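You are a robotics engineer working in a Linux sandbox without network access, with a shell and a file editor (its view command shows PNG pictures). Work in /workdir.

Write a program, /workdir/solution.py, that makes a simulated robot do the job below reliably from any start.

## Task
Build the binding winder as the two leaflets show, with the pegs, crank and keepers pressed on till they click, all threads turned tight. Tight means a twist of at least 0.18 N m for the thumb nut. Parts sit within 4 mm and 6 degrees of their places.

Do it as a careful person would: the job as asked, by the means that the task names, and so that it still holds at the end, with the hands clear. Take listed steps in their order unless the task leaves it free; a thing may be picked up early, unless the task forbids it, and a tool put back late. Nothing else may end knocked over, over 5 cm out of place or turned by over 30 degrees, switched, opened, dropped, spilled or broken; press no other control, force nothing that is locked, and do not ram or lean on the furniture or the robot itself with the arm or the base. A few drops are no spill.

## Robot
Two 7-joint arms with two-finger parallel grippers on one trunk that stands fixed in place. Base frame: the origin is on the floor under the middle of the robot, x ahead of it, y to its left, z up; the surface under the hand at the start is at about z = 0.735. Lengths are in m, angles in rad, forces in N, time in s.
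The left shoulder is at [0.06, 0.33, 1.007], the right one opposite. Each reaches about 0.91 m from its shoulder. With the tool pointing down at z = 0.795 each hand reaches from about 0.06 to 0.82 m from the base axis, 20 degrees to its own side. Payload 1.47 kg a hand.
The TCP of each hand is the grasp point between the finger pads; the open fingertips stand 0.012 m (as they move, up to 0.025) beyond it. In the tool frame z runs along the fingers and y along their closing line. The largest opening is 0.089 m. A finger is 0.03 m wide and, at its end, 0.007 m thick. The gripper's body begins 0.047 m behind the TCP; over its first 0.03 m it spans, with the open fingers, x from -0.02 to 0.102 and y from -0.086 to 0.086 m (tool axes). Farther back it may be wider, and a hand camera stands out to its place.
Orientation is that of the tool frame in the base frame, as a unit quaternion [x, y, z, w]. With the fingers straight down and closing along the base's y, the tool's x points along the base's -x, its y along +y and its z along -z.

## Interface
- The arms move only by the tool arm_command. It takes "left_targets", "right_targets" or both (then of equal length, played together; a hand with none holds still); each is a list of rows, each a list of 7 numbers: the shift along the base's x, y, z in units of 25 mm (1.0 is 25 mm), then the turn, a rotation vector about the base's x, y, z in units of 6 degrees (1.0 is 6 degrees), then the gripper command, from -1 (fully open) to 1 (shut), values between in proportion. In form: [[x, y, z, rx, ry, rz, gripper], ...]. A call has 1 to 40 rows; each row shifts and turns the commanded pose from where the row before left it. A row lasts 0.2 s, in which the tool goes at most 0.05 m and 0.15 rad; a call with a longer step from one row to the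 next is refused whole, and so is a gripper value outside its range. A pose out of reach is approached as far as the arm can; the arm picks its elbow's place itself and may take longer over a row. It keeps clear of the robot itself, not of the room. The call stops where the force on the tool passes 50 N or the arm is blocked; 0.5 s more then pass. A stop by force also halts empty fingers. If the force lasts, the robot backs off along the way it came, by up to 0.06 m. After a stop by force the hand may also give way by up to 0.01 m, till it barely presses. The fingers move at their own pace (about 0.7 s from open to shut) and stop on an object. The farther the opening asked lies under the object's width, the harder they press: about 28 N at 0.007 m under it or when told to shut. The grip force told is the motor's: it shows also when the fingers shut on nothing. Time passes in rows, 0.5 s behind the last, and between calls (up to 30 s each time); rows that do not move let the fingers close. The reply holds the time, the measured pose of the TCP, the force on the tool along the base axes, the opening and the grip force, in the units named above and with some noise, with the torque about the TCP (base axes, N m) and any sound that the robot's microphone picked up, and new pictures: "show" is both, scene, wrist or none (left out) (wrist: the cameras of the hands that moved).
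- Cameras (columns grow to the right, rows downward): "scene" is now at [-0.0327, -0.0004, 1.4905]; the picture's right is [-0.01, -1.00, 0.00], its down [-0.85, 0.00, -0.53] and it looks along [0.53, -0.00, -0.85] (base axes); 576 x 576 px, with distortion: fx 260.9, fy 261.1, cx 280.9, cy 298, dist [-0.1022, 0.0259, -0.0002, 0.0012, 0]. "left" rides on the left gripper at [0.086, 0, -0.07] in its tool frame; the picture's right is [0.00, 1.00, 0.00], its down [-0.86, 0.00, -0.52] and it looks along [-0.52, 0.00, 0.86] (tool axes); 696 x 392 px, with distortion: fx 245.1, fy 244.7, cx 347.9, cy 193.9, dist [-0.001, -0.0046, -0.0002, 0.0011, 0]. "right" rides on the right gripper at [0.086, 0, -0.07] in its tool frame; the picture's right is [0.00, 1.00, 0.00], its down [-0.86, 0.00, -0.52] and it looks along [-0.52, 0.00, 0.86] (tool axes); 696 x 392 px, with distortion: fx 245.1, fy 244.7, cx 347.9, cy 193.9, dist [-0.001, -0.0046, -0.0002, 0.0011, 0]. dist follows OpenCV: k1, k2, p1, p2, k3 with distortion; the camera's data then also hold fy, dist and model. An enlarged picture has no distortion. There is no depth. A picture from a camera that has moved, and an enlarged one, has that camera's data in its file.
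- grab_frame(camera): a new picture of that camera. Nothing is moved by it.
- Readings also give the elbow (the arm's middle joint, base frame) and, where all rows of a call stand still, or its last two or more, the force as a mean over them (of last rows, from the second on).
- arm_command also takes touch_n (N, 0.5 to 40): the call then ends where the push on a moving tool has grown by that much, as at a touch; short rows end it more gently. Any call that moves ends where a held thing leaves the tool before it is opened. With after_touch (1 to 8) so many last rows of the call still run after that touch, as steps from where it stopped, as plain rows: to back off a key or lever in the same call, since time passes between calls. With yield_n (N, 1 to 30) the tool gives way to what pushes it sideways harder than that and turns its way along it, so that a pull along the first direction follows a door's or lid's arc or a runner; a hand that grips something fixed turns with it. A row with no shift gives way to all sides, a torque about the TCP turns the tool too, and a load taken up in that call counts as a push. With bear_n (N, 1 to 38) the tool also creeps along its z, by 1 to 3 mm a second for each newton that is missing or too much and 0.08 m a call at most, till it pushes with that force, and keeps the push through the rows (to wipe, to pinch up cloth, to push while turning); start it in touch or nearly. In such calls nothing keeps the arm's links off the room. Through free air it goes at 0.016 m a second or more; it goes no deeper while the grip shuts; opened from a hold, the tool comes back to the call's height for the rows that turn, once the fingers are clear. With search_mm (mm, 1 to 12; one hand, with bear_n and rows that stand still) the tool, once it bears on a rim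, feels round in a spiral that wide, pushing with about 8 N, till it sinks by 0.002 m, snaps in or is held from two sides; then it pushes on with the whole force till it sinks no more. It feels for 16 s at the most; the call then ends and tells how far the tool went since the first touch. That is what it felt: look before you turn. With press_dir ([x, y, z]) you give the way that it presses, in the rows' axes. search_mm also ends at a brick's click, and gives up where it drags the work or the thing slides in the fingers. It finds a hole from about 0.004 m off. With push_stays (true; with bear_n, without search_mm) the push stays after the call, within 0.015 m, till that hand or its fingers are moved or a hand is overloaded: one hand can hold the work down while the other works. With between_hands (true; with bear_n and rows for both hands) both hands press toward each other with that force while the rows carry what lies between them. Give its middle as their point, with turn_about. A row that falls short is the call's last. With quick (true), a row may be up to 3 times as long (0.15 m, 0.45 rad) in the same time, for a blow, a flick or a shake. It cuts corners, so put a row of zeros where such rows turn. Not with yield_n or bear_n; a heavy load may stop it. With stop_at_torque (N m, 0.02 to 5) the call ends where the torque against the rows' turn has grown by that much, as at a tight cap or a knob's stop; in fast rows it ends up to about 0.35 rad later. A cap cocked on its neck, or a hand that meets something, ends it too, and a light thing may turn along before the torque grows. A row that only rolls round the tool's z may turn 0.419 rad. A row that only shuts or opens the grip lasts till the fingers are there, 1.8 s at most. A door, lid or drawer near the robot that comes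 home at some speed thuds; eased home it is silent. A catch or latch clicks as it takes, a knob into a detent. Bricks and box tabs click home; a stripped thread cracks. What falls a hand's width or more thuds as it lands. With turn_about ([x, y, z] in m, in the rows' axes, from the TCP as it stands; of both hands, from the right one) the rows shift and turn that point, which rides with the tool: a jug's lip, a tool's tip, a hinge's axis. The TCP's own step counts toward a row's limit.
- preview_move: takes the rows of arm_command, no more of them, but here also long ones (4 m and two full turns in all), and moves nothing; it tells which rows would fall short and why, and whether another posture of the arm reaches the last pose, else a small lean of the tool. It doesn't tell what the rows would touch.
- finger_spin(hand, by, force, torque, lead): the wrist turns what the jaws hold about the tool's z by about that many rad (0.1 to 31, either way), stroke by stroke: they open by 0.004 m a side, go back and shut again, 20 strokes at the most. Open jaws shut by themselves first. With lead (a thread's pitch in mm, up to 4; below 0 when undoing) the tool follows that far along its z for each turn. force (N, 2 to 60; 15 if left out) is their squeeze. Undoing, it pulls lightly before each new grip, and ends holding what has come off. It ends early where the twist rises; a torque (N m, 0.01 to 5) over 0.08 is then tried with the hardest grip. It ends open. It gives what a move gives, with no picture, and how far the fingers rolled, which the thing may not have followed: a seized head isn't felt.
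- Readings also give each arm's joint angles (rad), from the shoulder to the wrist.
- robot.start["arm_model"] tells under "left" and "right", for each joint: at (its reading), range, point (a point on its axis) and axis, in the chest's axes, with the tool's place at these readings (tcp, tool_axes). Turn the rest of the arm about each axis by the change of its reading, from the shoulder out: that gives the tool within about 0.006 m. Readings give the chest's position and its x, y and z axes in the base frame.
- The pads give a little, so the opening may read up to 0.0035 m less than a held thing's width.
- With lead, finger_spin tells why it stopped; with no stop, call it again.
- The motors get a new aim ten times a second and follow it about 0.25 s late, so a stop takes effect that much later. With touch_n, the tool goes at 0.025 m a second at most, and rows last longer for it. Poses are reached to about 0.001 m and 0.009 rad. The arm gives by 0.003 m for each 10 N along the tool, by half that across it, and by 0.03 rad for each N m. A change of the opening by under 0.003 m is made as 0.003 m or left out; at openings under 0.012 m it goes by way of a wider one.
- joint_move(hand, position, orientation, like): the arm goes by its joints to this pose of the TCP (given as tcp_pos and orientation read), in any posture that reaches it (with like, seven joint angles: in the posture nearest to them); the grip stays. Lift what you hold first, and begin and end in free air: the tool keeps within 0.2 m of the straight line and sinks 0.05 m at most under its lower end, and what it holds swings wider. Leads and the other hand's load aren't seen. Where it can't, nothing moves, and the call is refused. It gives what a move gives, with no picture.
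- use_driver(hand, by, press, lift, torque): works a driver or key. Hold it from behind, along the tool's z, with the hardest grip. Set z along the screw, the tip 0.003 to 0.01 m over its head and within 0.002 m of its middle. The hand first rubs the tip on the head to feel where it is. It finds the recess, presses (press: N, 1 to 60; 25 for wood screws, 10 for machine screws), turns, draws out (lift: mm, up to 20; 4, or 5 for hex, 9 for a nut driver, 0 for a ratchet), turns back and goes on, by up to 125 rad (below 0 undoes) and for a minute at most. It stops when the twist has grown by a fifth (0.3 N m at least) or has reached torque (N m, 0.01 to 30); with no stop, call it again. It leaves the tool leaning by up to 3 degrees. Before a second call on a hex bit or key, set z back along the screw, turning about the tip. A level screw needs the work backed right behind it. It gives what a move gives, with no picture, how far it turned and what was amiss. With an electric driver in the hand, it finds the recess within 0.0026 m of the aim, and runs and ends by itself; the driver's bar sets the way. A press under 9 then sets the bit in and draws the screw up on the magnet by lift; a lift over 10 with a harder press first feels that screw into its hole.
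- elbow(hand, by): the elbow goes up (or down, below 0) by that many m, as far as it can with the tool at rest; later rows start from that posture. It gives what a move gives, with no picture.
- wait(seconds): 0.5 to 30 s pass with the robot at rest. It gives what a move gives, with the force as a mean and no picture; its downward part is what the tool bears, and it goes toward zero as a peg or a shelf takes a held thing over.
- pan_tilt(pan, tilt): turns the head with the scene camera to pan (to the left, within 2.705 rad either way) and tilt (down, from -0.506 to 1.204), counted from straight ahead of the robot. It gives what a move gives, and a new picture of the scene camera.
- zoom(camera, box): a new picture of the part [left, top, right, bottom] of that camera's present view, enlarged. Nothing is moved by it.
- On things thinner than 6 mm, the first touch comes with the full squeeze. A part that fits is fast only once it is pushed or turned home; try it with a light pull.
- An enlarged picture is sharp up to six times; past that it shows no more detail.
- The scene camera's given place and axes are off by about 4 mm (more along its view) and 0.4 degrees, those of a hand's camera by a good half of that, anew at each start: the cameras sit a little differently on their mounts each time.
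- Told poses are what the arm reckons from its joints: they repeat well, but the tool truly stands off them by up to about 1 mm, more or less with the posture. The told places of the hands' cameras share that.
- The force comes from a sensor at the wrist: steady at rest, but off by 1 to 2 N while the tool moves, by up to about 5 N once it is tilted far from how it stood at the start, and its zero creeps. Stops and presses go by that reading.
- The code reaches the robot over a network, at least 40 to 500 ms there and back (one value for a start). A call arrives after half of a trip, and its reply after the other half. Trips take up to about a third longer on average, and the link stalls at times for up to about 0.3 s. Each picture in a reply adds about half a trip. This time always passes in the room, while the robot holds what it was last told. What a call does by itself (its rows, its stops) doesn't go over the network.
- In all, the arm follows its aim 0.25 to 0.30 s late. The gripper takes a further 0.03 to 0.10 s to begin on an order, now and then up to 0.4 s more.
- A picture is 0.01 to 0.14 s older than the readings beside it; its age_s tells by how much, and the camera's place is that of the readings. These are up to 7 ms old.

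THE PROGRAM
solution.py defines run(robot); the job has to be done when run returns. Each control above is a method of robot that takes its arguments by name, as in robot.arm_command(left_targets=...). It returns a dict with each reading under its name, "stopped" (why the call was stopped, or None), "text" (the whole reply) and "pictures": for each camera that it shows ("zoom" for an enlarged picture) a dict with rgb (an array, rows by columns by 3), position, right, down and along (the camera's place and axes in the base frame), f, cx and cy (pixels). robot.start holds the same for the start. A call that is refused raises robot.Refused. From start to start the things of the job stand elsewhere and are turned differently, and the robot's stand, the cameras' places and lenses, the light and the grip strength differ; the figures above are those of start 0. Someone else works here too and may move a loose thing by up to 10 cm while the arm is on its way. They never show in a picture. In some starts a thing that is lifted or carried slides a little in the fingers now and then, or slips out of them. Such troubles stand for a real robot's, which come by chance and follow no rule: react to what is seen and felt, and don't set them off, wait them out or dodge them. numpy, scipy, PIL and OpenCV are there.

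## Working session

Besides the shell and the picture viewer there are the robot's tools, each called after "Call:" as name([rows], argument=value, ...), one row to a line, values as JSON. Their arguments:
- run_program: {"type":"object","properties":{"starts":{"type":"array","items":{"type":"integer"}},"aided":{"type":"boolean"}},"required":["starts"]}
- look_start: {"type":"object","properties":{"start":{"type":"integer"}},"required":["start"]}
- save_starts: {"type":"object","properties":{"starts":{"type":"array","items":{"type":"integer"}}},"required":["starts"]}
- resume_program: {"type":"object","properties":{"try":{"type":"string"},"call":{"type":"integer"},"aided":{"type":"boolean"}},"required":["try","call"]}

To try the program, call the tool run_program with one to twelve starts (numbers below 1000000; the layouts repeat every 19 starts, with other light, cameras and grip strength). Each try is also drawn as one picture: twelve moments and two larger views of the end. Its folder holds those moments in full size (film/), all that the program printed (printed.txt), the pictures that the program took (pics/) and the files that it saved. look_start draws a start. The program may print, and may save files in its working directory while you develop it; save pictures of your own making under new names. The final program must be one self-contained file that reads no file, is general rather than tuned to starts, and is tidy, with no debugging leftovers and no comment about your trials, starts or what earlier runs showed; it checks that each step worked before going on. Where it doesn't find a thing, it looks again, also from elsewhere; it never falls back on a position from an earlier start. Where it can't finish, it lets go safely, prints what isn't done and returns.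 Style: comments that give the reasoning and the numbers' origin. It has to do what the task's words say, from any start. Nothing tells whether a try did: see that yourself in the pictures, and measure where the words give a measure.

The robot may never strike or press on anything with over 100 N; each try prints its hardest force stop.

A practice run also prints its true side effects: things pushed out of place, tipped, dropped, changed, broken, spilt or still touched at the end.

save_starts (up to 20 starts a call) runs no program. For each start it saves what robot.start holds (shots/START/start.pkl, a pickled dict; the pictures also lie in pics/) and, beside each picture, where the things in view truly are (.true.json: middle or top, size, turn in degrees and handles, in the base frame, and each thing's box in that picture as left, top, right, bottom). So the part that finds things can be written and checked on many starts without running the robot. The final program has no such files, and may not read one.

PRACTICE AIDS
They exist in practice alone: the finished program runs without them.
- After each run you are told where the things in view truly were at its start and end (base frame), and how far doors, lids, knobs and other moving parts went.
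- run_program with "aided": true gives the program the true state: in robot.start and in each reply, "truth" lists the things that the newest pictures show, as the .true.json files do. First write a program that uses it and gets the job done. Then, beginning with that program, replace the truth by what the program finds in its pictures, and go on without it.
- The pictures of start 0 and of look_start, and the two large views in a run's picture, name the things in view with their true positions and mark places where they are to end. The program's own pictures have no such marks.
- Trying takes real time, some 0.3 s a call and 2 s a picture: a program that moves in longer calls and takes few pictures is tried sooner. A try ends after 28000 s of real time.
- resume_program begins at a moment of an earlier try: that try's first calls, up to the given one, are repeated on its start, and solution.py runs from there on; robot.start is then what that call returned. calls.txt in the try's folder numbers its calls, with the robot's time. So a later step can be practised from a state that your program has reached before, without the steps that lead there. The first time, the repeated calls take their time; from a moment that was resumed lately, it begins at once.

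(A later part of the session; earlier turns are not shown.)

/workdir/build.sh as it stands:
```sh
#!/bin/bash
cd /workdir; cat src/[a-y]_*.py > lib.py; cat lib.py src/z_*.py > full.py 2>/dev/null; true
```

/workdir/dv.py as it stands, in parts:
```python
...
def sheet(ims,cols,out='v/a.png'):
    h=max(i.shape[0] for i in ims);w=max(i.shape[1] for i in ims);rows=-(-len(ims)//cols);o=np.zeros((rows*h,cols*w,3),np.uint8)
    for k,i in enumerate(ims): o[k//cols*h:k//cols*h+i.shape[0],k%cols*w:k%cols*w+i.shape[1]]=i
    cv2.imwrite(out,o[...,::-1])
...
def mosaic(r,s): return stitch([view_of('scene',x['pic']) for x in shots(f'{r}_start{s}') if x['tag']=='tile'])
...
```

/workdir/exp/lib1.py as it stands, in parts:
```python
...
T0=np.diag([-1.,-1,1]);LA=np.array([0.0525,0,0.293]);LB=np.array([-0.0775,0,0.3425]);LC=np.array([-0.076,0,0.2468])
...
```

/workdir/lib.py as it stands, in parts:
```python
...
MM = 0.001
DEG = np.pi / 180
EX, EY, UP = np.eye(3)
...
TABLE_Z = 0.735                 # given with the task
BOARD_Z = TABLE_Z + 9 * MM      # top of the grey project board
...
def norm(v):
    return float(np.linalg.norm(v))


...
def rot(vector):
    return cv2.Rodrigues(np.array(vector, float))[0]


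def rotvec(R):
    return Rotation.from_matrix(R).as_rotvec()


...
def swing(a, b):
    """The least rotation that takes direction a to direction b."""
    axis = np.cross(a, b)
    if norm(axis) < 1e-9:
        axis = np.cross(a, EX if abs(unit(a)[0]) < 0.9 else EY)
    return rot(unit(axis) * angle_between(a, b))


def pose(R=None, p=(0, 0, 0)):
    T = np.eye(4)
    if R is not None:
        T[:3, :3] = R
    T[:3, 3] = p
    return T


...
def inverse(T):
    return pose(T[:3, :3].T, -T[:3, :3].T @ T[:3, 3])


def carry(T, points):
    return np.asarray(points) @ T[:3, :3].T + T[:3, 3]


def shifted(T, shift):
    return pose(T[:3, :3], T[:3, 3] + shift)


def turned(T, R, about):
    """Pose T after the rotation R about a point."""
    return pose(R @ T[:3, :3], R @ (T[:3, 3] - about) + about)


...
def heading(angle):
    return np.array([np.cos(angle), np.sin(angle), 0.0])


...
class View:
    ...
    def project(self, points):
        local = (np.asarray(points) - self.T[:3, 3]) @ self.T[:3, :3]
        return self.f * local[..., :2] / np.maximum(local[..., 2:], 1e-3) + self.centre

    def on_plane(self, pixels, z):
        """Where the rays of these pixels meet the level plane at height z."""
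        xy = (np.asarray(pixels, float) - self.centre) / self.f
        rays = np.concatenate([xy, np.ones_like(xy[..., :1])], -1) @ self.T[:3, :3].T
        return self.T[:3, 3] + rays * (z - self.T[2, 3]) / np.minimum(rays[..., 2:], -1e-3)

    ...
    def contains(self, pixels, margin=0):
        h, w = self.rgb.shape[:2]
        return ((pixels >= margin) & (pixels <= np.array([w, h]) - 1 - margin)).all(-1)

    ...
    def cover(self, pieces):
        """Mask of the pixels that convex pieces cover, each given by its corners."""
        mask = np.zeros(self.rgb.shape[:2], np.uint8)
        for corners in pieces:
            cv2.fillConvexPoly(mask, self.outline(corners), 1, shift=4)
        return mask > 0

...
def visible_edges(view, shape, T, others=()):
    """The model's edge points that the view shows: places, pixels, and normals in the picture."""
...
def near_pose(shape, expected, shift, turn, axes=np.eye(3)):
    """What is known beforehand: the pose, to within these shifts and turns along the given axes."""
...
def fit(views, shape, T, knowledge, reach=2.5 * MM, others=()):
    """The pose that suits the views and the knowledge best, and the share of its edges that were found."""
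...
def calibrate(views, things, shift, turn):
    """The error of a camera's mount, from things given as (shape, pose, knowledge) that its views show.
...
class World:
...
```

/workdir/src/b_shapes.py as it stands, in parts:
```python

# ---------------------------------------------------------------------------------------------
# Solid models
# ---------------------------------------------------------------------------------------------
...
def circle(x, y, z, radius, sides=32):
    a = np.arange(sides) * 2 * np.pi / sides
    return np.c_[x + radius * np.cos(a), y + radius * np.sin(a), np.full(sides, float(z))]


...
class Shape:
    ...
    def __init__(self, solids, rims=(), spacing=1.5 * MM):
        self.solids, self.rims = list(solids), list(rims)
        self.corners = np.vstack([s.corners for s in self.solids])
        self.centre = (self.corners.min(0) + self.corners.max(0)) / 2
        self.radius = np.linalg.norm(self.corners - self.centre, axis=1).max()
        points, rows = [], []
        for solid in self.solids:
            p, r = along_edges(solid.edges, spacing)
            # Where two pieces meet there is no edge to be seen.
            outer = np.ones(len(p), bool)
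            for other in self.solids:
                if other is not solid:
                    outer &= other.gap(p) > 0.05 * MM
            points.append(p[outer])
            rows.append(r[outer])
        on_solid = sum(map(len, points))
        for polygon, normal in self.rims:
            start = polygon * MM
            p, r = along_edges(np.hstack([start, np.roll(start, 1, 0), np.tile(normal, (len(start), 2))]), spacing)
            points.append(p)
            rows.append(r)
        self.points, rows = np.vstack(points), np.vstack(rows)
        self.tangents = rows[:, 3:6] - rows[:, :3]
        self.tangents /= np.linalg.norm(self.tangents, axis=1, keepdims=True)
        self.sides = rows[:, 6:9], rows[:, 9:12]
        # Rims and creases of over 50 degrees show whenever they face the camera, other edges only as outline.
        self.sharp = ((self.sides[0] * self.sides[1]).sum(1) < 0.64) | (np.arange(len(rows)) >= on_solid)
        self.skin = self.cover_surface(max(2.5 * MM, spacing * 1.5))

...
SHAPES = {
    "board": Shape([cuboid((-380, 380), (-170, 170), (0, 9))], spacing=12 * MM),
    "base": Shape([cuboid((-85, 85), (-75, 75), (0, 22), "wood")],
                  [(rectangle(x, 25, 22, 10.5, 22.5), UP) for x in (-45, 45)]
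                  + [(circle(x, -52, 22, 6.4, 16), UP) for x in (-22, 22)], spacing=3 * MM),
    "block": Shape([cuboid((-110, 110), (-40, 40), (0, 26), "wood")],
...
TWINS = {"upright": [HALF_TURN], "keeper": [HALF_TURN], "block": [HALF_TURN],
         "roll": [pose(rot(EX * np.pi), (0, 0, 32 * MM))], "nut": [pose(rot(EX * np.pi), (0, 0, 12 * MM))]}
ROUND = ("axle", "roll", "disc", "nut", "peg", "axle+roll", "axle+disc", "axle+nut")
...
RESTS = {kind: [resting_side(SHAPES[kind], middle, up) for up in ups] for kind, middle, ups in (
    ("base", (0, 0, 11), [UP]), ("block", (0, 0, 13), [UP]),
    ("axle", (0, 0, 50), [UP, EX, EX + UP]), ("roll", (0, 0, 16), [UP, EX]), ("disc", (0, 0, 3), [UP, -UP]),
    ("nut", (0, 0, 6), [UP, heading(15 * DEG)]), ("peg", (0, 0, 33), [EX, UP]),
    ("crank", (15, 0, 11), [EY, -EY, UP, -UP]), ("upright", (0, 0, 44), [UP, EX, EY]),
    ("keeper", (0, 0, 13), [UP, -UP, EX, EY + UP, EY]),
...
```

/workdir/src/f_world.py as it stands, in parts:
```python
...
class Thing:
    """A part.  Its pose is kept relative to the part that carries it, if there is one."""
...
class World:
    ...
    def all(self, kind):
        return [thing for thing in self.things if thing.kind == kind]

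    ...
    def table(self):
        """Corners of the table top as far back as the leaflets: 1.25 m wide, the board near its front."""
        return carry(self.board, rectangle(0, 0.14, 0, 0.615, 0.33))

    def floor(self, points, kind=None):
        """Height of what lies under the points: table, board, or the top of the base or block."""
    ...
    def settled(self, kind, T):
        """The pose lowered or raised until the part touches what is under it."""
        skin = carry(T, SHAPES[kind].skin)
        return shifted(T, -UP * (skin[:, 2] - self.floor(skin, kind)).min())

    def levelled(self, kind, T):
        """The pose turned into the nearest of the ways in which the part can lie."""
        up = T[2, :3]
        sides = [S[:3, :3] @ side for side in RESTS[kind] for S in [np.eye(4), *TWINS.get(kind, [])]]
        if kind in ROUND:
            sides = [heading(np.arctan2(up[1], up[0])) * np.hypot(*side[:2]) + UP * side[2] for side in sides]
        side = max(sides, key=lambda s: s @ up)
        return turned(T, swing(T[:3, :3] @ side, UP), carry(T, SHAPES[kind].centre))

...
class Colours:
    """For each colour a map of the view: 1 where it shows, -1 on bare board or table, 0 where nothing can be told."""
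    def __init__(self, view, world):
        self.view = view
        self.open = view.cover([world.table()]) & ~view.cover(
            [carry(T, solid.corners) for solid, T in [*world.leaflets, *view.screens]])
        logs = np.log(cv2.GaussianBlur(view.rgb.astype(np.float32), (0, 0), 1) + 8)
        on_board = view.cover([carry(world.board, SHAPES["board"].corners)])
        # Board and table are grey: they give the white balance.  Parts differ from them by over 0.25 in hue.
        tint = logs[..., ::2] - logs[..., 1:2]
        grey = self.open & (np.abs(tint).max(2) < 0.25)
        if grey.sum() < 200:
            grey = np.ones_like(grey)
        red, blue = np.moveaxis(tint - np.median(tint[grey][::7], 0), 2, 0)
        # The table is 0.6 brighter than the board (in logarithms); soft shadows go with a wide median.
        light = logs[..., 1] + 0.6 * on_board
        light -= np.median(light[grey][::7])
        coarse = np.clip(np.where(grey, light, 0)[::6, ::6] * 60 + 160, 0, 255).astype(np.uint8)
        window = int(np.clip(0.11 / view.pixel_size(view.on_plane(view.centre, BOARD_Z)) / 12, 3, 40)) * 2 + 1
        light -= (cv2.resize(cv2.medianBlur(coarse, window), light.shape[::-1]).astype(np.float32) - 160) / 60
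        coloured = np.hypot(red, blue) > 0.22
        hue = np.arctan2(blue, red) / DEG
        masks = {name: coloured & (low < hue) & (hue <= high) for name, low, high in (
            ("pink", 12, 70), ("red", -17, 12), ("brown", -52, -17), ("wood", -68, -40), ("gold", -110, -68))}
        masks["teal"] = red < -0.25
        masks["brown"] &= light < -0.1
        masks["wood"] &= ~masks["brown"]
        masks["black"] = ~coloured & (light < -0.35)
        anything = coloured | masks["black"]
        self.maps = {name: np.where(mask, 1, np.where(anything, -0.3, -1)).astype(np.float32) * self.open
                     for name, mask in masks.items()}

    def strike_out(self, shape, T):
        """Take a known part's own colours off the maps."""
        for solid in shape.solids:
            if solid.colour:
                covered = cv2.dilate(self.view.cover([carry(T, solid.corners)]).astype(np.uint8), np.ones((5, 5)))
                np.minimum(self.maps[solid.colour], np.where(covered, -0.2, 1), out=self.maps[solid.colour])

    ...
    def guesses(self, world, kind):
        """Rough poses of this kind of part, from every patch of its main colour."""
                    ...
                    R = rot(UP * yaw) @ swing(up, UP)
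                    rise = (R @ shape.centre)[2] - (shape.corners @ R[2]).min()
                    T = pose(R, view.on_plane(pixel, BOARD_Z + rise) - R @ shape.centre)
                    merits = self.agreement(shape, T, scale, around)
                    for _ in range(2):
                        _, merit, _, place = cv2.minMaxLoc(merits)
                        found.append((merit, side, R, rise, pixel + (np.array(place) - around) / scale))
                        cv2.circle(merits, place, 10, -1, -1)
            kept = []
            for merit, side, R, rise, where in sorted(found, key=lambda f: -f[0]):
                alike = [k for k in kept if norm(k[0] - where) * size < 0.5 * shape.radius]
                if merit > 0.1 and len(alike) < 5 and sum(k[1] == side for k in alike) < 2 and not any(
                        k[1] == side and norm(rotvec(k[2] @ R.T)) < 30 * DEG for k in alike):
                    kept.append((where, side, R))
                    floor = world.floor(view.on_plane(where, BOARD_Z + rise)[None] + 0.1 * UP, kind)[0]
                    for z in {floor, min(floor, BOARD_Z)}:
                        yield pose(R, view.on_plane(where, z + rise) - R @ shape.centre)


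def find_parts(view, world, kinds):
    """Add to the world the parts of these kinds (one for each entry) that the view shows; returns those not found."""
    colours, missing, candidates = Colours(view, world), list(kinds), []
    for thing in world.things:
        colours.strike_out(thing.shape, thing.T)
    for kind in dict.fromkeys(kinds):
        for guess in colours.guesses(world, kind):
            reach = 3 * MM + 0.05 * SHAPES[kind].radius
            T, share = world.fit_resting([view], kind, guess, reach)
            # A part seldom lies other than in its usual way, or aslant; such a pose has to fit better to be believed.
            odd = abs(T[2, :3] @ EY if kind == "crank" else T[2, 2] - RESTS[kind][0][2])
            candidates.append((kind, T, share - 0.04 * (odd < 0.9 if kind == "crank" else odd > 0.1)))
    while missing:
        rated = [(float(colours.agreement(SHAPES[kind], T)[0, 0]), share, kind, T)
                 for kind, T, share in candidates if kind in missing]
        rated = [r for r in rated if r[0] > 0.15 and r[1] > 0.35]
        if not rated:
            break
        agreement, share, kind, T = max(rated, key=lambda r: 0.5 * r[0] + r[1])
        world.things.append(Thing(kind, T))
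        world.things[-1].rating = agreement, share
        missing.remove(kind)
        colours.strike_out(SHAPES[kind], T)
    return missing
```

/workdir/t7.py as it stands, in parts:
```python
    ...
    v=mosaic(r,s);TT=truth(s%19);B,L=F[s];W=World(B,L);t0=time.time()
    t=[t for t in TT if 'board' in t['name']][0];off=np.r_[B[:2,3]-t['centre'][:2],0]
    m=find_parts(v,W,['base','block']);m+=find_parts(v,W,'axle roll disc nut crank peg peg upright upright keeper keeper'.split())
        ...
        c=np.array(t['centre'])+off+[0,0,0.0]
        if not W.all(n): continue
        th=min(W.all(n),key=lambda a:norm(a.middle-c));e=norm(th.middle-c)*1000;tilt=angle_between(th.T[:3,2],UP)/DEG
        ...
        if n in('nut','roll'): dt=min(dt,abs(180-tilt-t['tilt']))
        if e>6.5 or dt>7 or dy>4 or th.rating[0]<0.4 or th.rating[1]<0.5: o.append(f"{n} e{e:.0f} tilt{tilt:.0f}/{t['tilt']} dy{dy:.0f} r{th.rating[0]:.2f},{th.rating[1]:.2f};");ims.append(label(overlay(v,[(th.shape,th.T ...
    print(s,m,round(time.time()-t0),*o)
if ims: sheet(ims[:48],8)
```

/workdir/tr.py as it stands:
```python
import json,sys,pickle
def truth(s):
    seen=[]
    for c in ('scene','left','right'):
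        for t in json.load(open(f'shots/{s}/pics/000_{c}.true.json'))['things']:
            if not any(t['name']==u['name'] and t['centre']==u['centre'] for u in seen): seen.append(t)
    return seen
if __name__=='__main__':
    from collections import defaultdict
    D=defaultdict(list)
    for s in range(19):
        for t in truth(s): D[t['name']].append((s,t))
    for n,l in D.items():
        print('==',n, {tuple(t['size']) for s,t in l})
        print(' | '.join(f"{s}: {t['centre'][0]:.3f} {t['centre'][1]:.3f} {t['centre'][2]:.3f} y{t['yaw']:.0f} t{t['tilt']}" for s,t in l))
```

View /workdir/v/a.png

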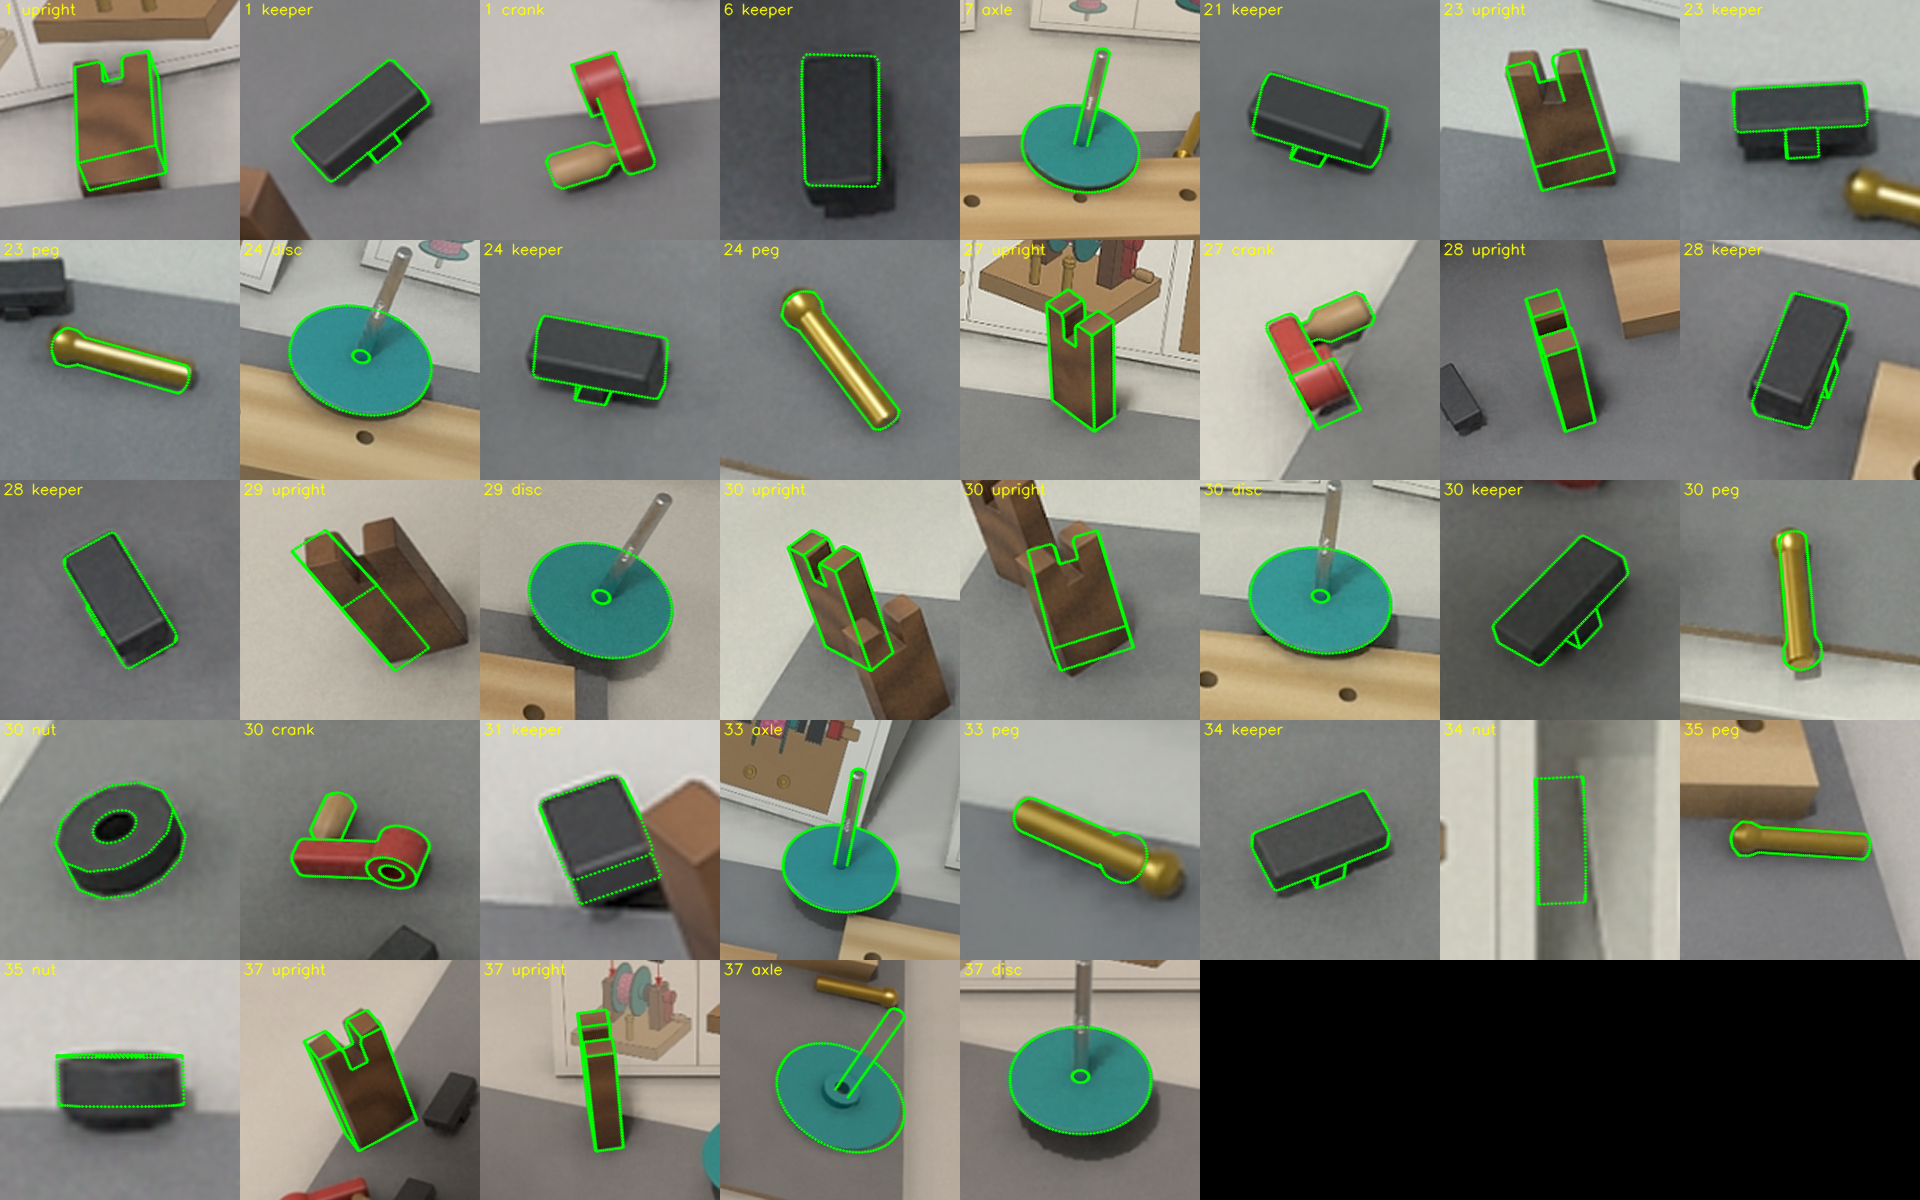

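```bash
cd /workdir; python3 - <<'EOF'
s=open('src/f_world.py').read()
a=s.index('    def levelled(self');b=s.index('# ---------------------------------------------------------------------------------------------\n# Finding the parts')
s=s[:a]+'''    def at_edge(self, kind, T):
        """The outward directions of those edges of the board that run under the part."""
        local = carry(inverse(self.board) @ T, SHAPES[kind].corners)
        return [self.board[:3, k] * side for k, half in ((0, 0.38), (1, 0.17)) for side in (-1, 1)
                if (side * local[:, k]).min() - 6 * MM < half < (side * local[:, k]).max() + 6 * MM]

    def resting(self, kind, tilt):
        """Knowledge for a fit: the part lies on something, within this tilt of a way in which it can lie."""
        def knowledge(T):
            expected = shifted(levelled(kind, T)[0], self.settled(kind, T)[:3, 3] - T[:3, 3])
            return near_pose(SHAPES[kind], expected, (0.02, 0.02, (0.4 + 3 * tilt) * MM), (tilt, tilt, 0.5))(T)
        return knowledge

    def fit_resting(self, views, kind, T, reach, others=()):
        """Poses of a loose part near T, level and aslant, each with the share of its edges that were found."""
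        shape = SHAPES[kind]
        fits = [fit(views, shape, levelled(kind, T)[0], self.resting(kind, 0.005), reach, others)]
        starts, middle = [T], carry(fits[0][0], shape.centre)
        if shape.radius < 0.05:
            starts += [turned(fits[0][0], rot(np.cross(UP, outward) * a * DEG), middle)
                       for outward in self.at_edge(kind, T) for a in (15, 33)]
        return fits + [fit(views, shape, start, self.resting(kind, 0.3), reach, others) for start in starts]

    def oddity(self, kind, T):
        """A pose that is seldom seen has to fit better by this much to be believed."""
        level, usual = levelled(kind, T)
        slant = norm(rotvec(level[:3, :3] @ T[:3, :3].T))
        return 0.1 * (not usual) + min(1, slant / (3 * DEG)) * (0.03 if self.at_edge(kind, T) else 0.12)


def levelled(kind, T):
    """The pose turned into the nearest way in which the part can lie, and whether that is its usual way."""
    up = T[2, :3]
    sides = [(S[:3, :3] @ side, k) for k, side in enumerate(RESTS[kind]) for S in [np.eye(4), *TWINS.get(kind, [])]]
    if kind in ROUND:
        sides = [(heading(np.arctan2(up[1], up[0])) * np.hypot(*side[:2]) + UP * side[2], k) for side, k in sides]
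    side, k = max(sides, key=lambda s: s[0] @ up)
    usual = k == 0 or kind == "reel" or (kind == "crank" and k == 1)
    return turned(T, swing(T[:3, :3] @ side, UP), carry(T, SHAPES[kind].centre)), usual


'''+s[b:]
s=s.replace('''("brown", -52, -17), ("wood", -68, -40), ("gold", -110, -68))}
        masks["teal"] = red < -0.25
        masks["brown"] &= light < -0.1
        masks["wood"] &= ~masks["brown"]''','''("brown", -56, -17), ("wood", -70, -45), ("gold", -110, -66))}
        masks["teal"] = red < -0.25
        masks["brown"] &= (hue > -49) | (light < 0)''')
s=s.replace('''        self.open = view.cover([world.table()]) & ~view.cover(
            [carry(T, solid.corners) for solid, T in [*world.leaflets, *view.screens]])''','''        # The dark gap between the leaflets is left out with them.
        self.open = view.cover([world.table()]) & ~view.cover(
            [carry(T, solid.corners * (1.2, 1, 1)) for solid, T in world.leaflets]
            + [carry(T, solid.corners) for solid, T in view.screens])''')
a=s.index('            kept = []');
s=s[:a]+'''            kept = []
            for merit, side, R, rise, where in sorted(found, key=lambda f: -f[0]):
                alike = [k for k in kept if norm(k[0] - where) * size < 0.5 * shape.radius]
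                same_side = [k for k in alike if k[1] == side]
                if merit < max([0.12] + [k[3] - 0.3 for k in alike]) or len(alike) > 5 or len(same_side) > 2 or any(
                        norm(rotvec(k[2] @ S[:3, :3] @ R.T)) < 20 * DEG
                        for k in same_side for S in [np.eye(4), *TWINS.get(kind, [])]):
                    continue
                kept.append((where, side, R, merit))
                around = view.on_plane(where, BOARD_Z + rise) + circle(0, 0, 0.1, 12 * MM, 8)
                floors = world.floor(around, kind)
                for z in {*floors, min(floors.min(), BOARD_Z)}:
                    yield pose(R, view.on_plane(where, z + rise) - R @ shape.centre)

    def rating(self, world, kind, T, share):
        """One figure for how believable a pose is: by its edges, its colours, and how much it accounts for."""
        shape = SHAPES[kind]
        agreement = float(self.agreement(shape, T)[0, 0])
        if agreement < 0.15 or share < 0.35:
            return 0
        length = len(visible_edges(self.view, shape, T)[0]) * shape.spacing
        return share + agreement + 0.2 * np.log(max(length, MM) / 0.2) - world.oddity(kind, T)


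def find_parts(view, world, kinds):
    """Add to the world the parts of these kinds (one for each entry) that the view shows; returns those not found."""
    colours, missing, candidates = Colours(view, world), list(kinds), []
    for thing in world.things:
        colours.strike_out(thing.shape, thing.T)
    for kind in dict.fromkeys(kinds):
        for guess in colours.guesses(world, kind):
            reach = 3 * MM + 0.05 * SHAPES[kind].radius
            candidates += [(kind, *fitted) for fitted in world.fit_resting([view], kind, guess, reach)]
    while missing:
        rated = sorted(((colours.rating(world, *c), c) for c in candidates if c[0] in missing), key=lambda r: -r[0])
        candidates = [candidate for rating, candidate in rated if rating > 0.8]
        if not candidates:
            break
        kind, T, _ = candidates.pop(0)
        world.things.append(Thing(kind, T))
        world.things[-1].rating = rated[0][0]
        missing.remove(kind)
        colours.strike_out(SHAPES[kind], T)
    return missing
'''
s=s.replace("                around = view.on_plane(where, BOARD_Z + rise) + circle(0, 0, 0.1, 12 * MM, 8)\n                floors = world.floor(around, kind)","                floors = world.floor(view.on_plane(where, BOARD_Z + rise) + circle(0, 0, 0.1, 12 * MM, 8), kind)")
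open('src/f_world.py','w').write(s)
s=open('src/b_shapes.py').read()
s=s.replace("self.solids, self.rims = list(solids), list(rims)","self.solids, self.rims, self.spacing = list(solids), list(rims), spacing")
open('src/b_shapes.py','w').write(s)
s=open('t7.py').read()
s=s.replace("th.rating[0]<0.4 or th.rating[1]<0.5","th.rating<1.2").replace("r{th.rating[0]:.2f},{th.rating[1]:.2f}","r{th.rating:.2f}").replace("e>6.5","e>9")
s=s.replace("off=np.r_[B[:2,3]-t['centre'][:2],0]","""T0=pose(rot(UP*t['yaw']*DEG),[*t['centre'][:2],TABLE_Z]);off=0
    sh=SHAPES['board'];C,_,q=calibrate([v],[(sh,T0,near_pose(sh,T0,.0005,.004))],5*MM,0.4*DEG);v.T=v.told@C
    W.board=T0;W.leaflets=[(a,T0@inverse(B)@b) for a,b in L]""")
s=s.replace("        if not W.all(n): continue","        if not W.all(n) or not v.contains(v.project(c)): continue")
open('t7.py','w').write(s)
EOF
bash build.sh; (python3 t7.py 0 1 6 7 21 23 24 27 > o1.txt; cp v/a.png v/b.png) & sleep 1; sed 's#sheet(ims\[:48\],8)#sheet(ims[:48],8,"v/c.png")#' t7.py > t7b.py; python3 t7b.py 28 29 30 31 33 34 35 37 > o2.txt; wait; cat o1.txt o2.txt; python3 -c "
import cv2,numpy as np
cv2.imwrite('v/a.png',np.vstack([cv2.imread('v/b.png'),cv2.imread('v/c.png')]))"
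```

```text
0 [] 13
1 [] 16
6 [] 22 peg e11 tilt69/88 dy0 r1.42;
7 [] 20 peg e4 tilt75/87 dy0 r1.23;
21 [] 17 keeper e2 tilt15/0 dy7 r1.62;
23 [] 27
24 [] 18
27 [] 22
28 [] 14
29 [] 23 peg e5 tilt99/88 dy0 r1.69;
30 [] 31 keeper e85 tilt0/0 dy32 r1.54;
31 [] 16 keeper e5 tilt32/21 dy0 r1.59;
33 [] 36 base e13 tilt0/0 dy2 r2.13; upright e9 tilt90/90 dy0 r1.55; upright e15 tilt90/90 dy0 r1.42; axle e31 tilt1/0 dy0 r1.75; roll e16 tilt0/0 dy0 r1.84; disc e21 tilt0/0 dy0 r2.00; keeper e9 tilt0/0 dy2 r1.53; peg e16 tilt88/88 dy0 r1.42; peg e21 tilt88/88 dy0 r1.72; block e20 tilt2/0 dy1 r1.95;
34 [] 20
35 [] 18 keeper e2 tilt14/0 dy2 r1.59;
37 [] 15
```

View /workdir/v/a.png

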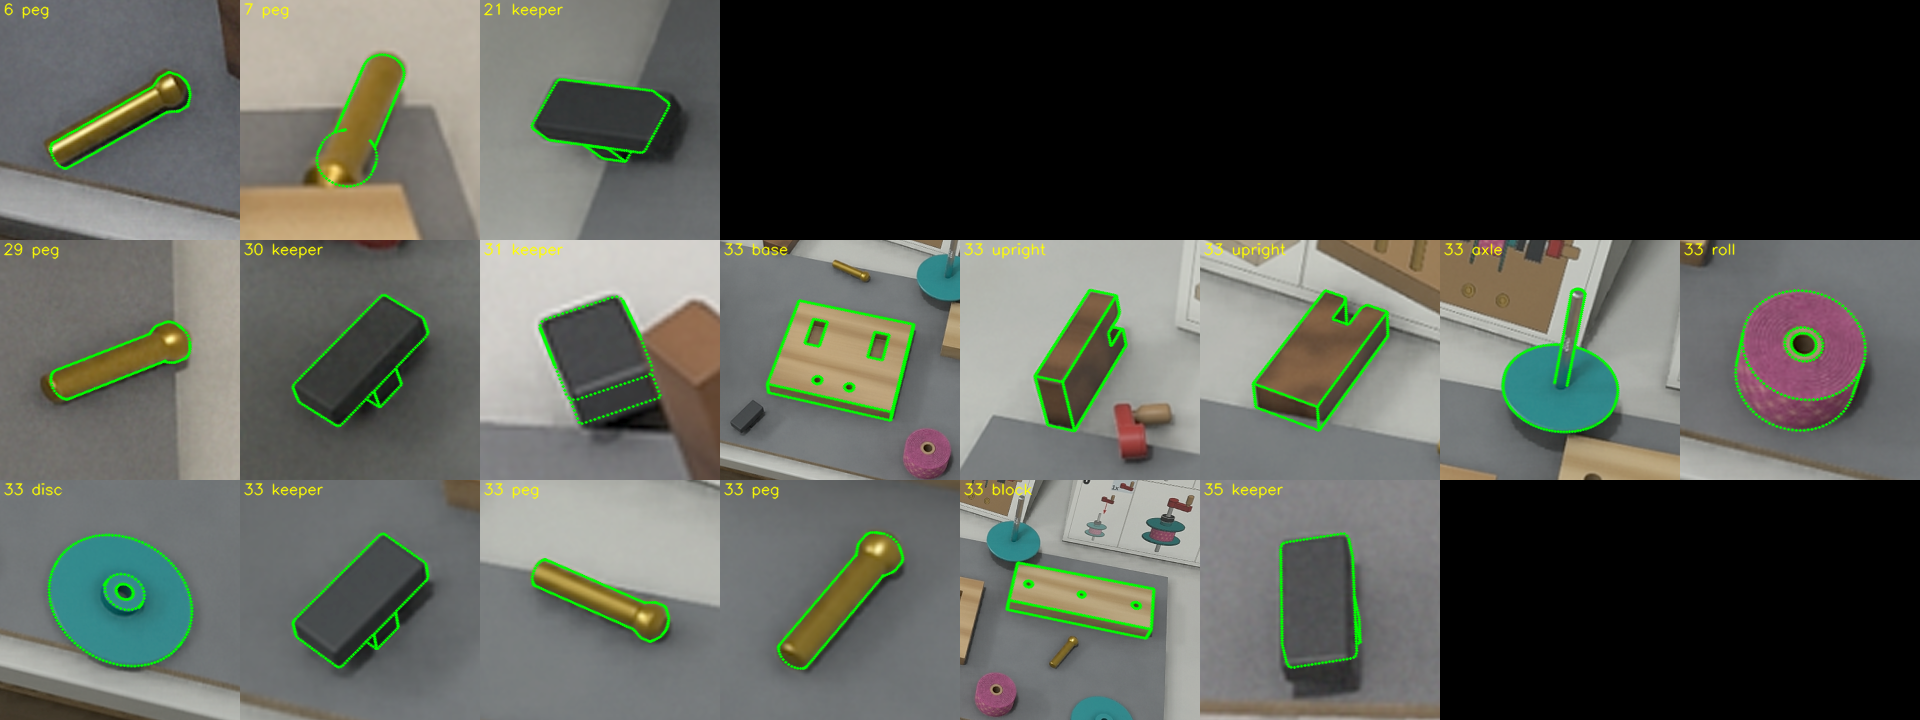

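```bash
cd /workdir; cat > t8.py <<'EOF'
from dv import *
F=pickle.load(open('furn.pkl','rb'));ims=[]
for r,s in [('012',30),('012',34)]:
    v=mosaic(r,s);B,L=F[s];W=World(B,L);c=Colours(v,W)
    col=dict(wood=(255,200,120),brown=(150,70,20),teal=(0,200,200),pink=(255,80,200),black=(80,80,255),gold=(255,255,0),red=(255,0,0))
    im=(v.rgb*np.where(c.open,1,0.5)[...,None]).astype(np.uint8)
    for k,m in c.maps.items(): im[m>0.5]=col[k]
    ims.append(cv2.resize(im,None,fx=0.6,fy=0.6,interpolation=cv2.INTER_AREA))
    find_parts(v,W,['nut','keeper','keeper']);print([(t.kind,t.middle,round(t.rating,2)) for t in W.things])
sheet(ims,2)
EOF
python3 t8.py
```

```text
[('nut', array([0.5 , 0.53, 0.75]), np.float64(1.67)), ('keeper', array([0.43, 0.37, 0.75]), np.float64(1.5)), ('keeper', array([0.68, 0.76, 0.75]), np.float64(1.34))]
[('keeper', array([ 0.37, -0.05,  0.75]), np.float64(1.58)), ('nut', array([0.6 , 0.3 , 0.75]), np.float64(1.56)), ('keeper', array([0.31, 0.19, 0.75]), np.float64(1.46))]
```

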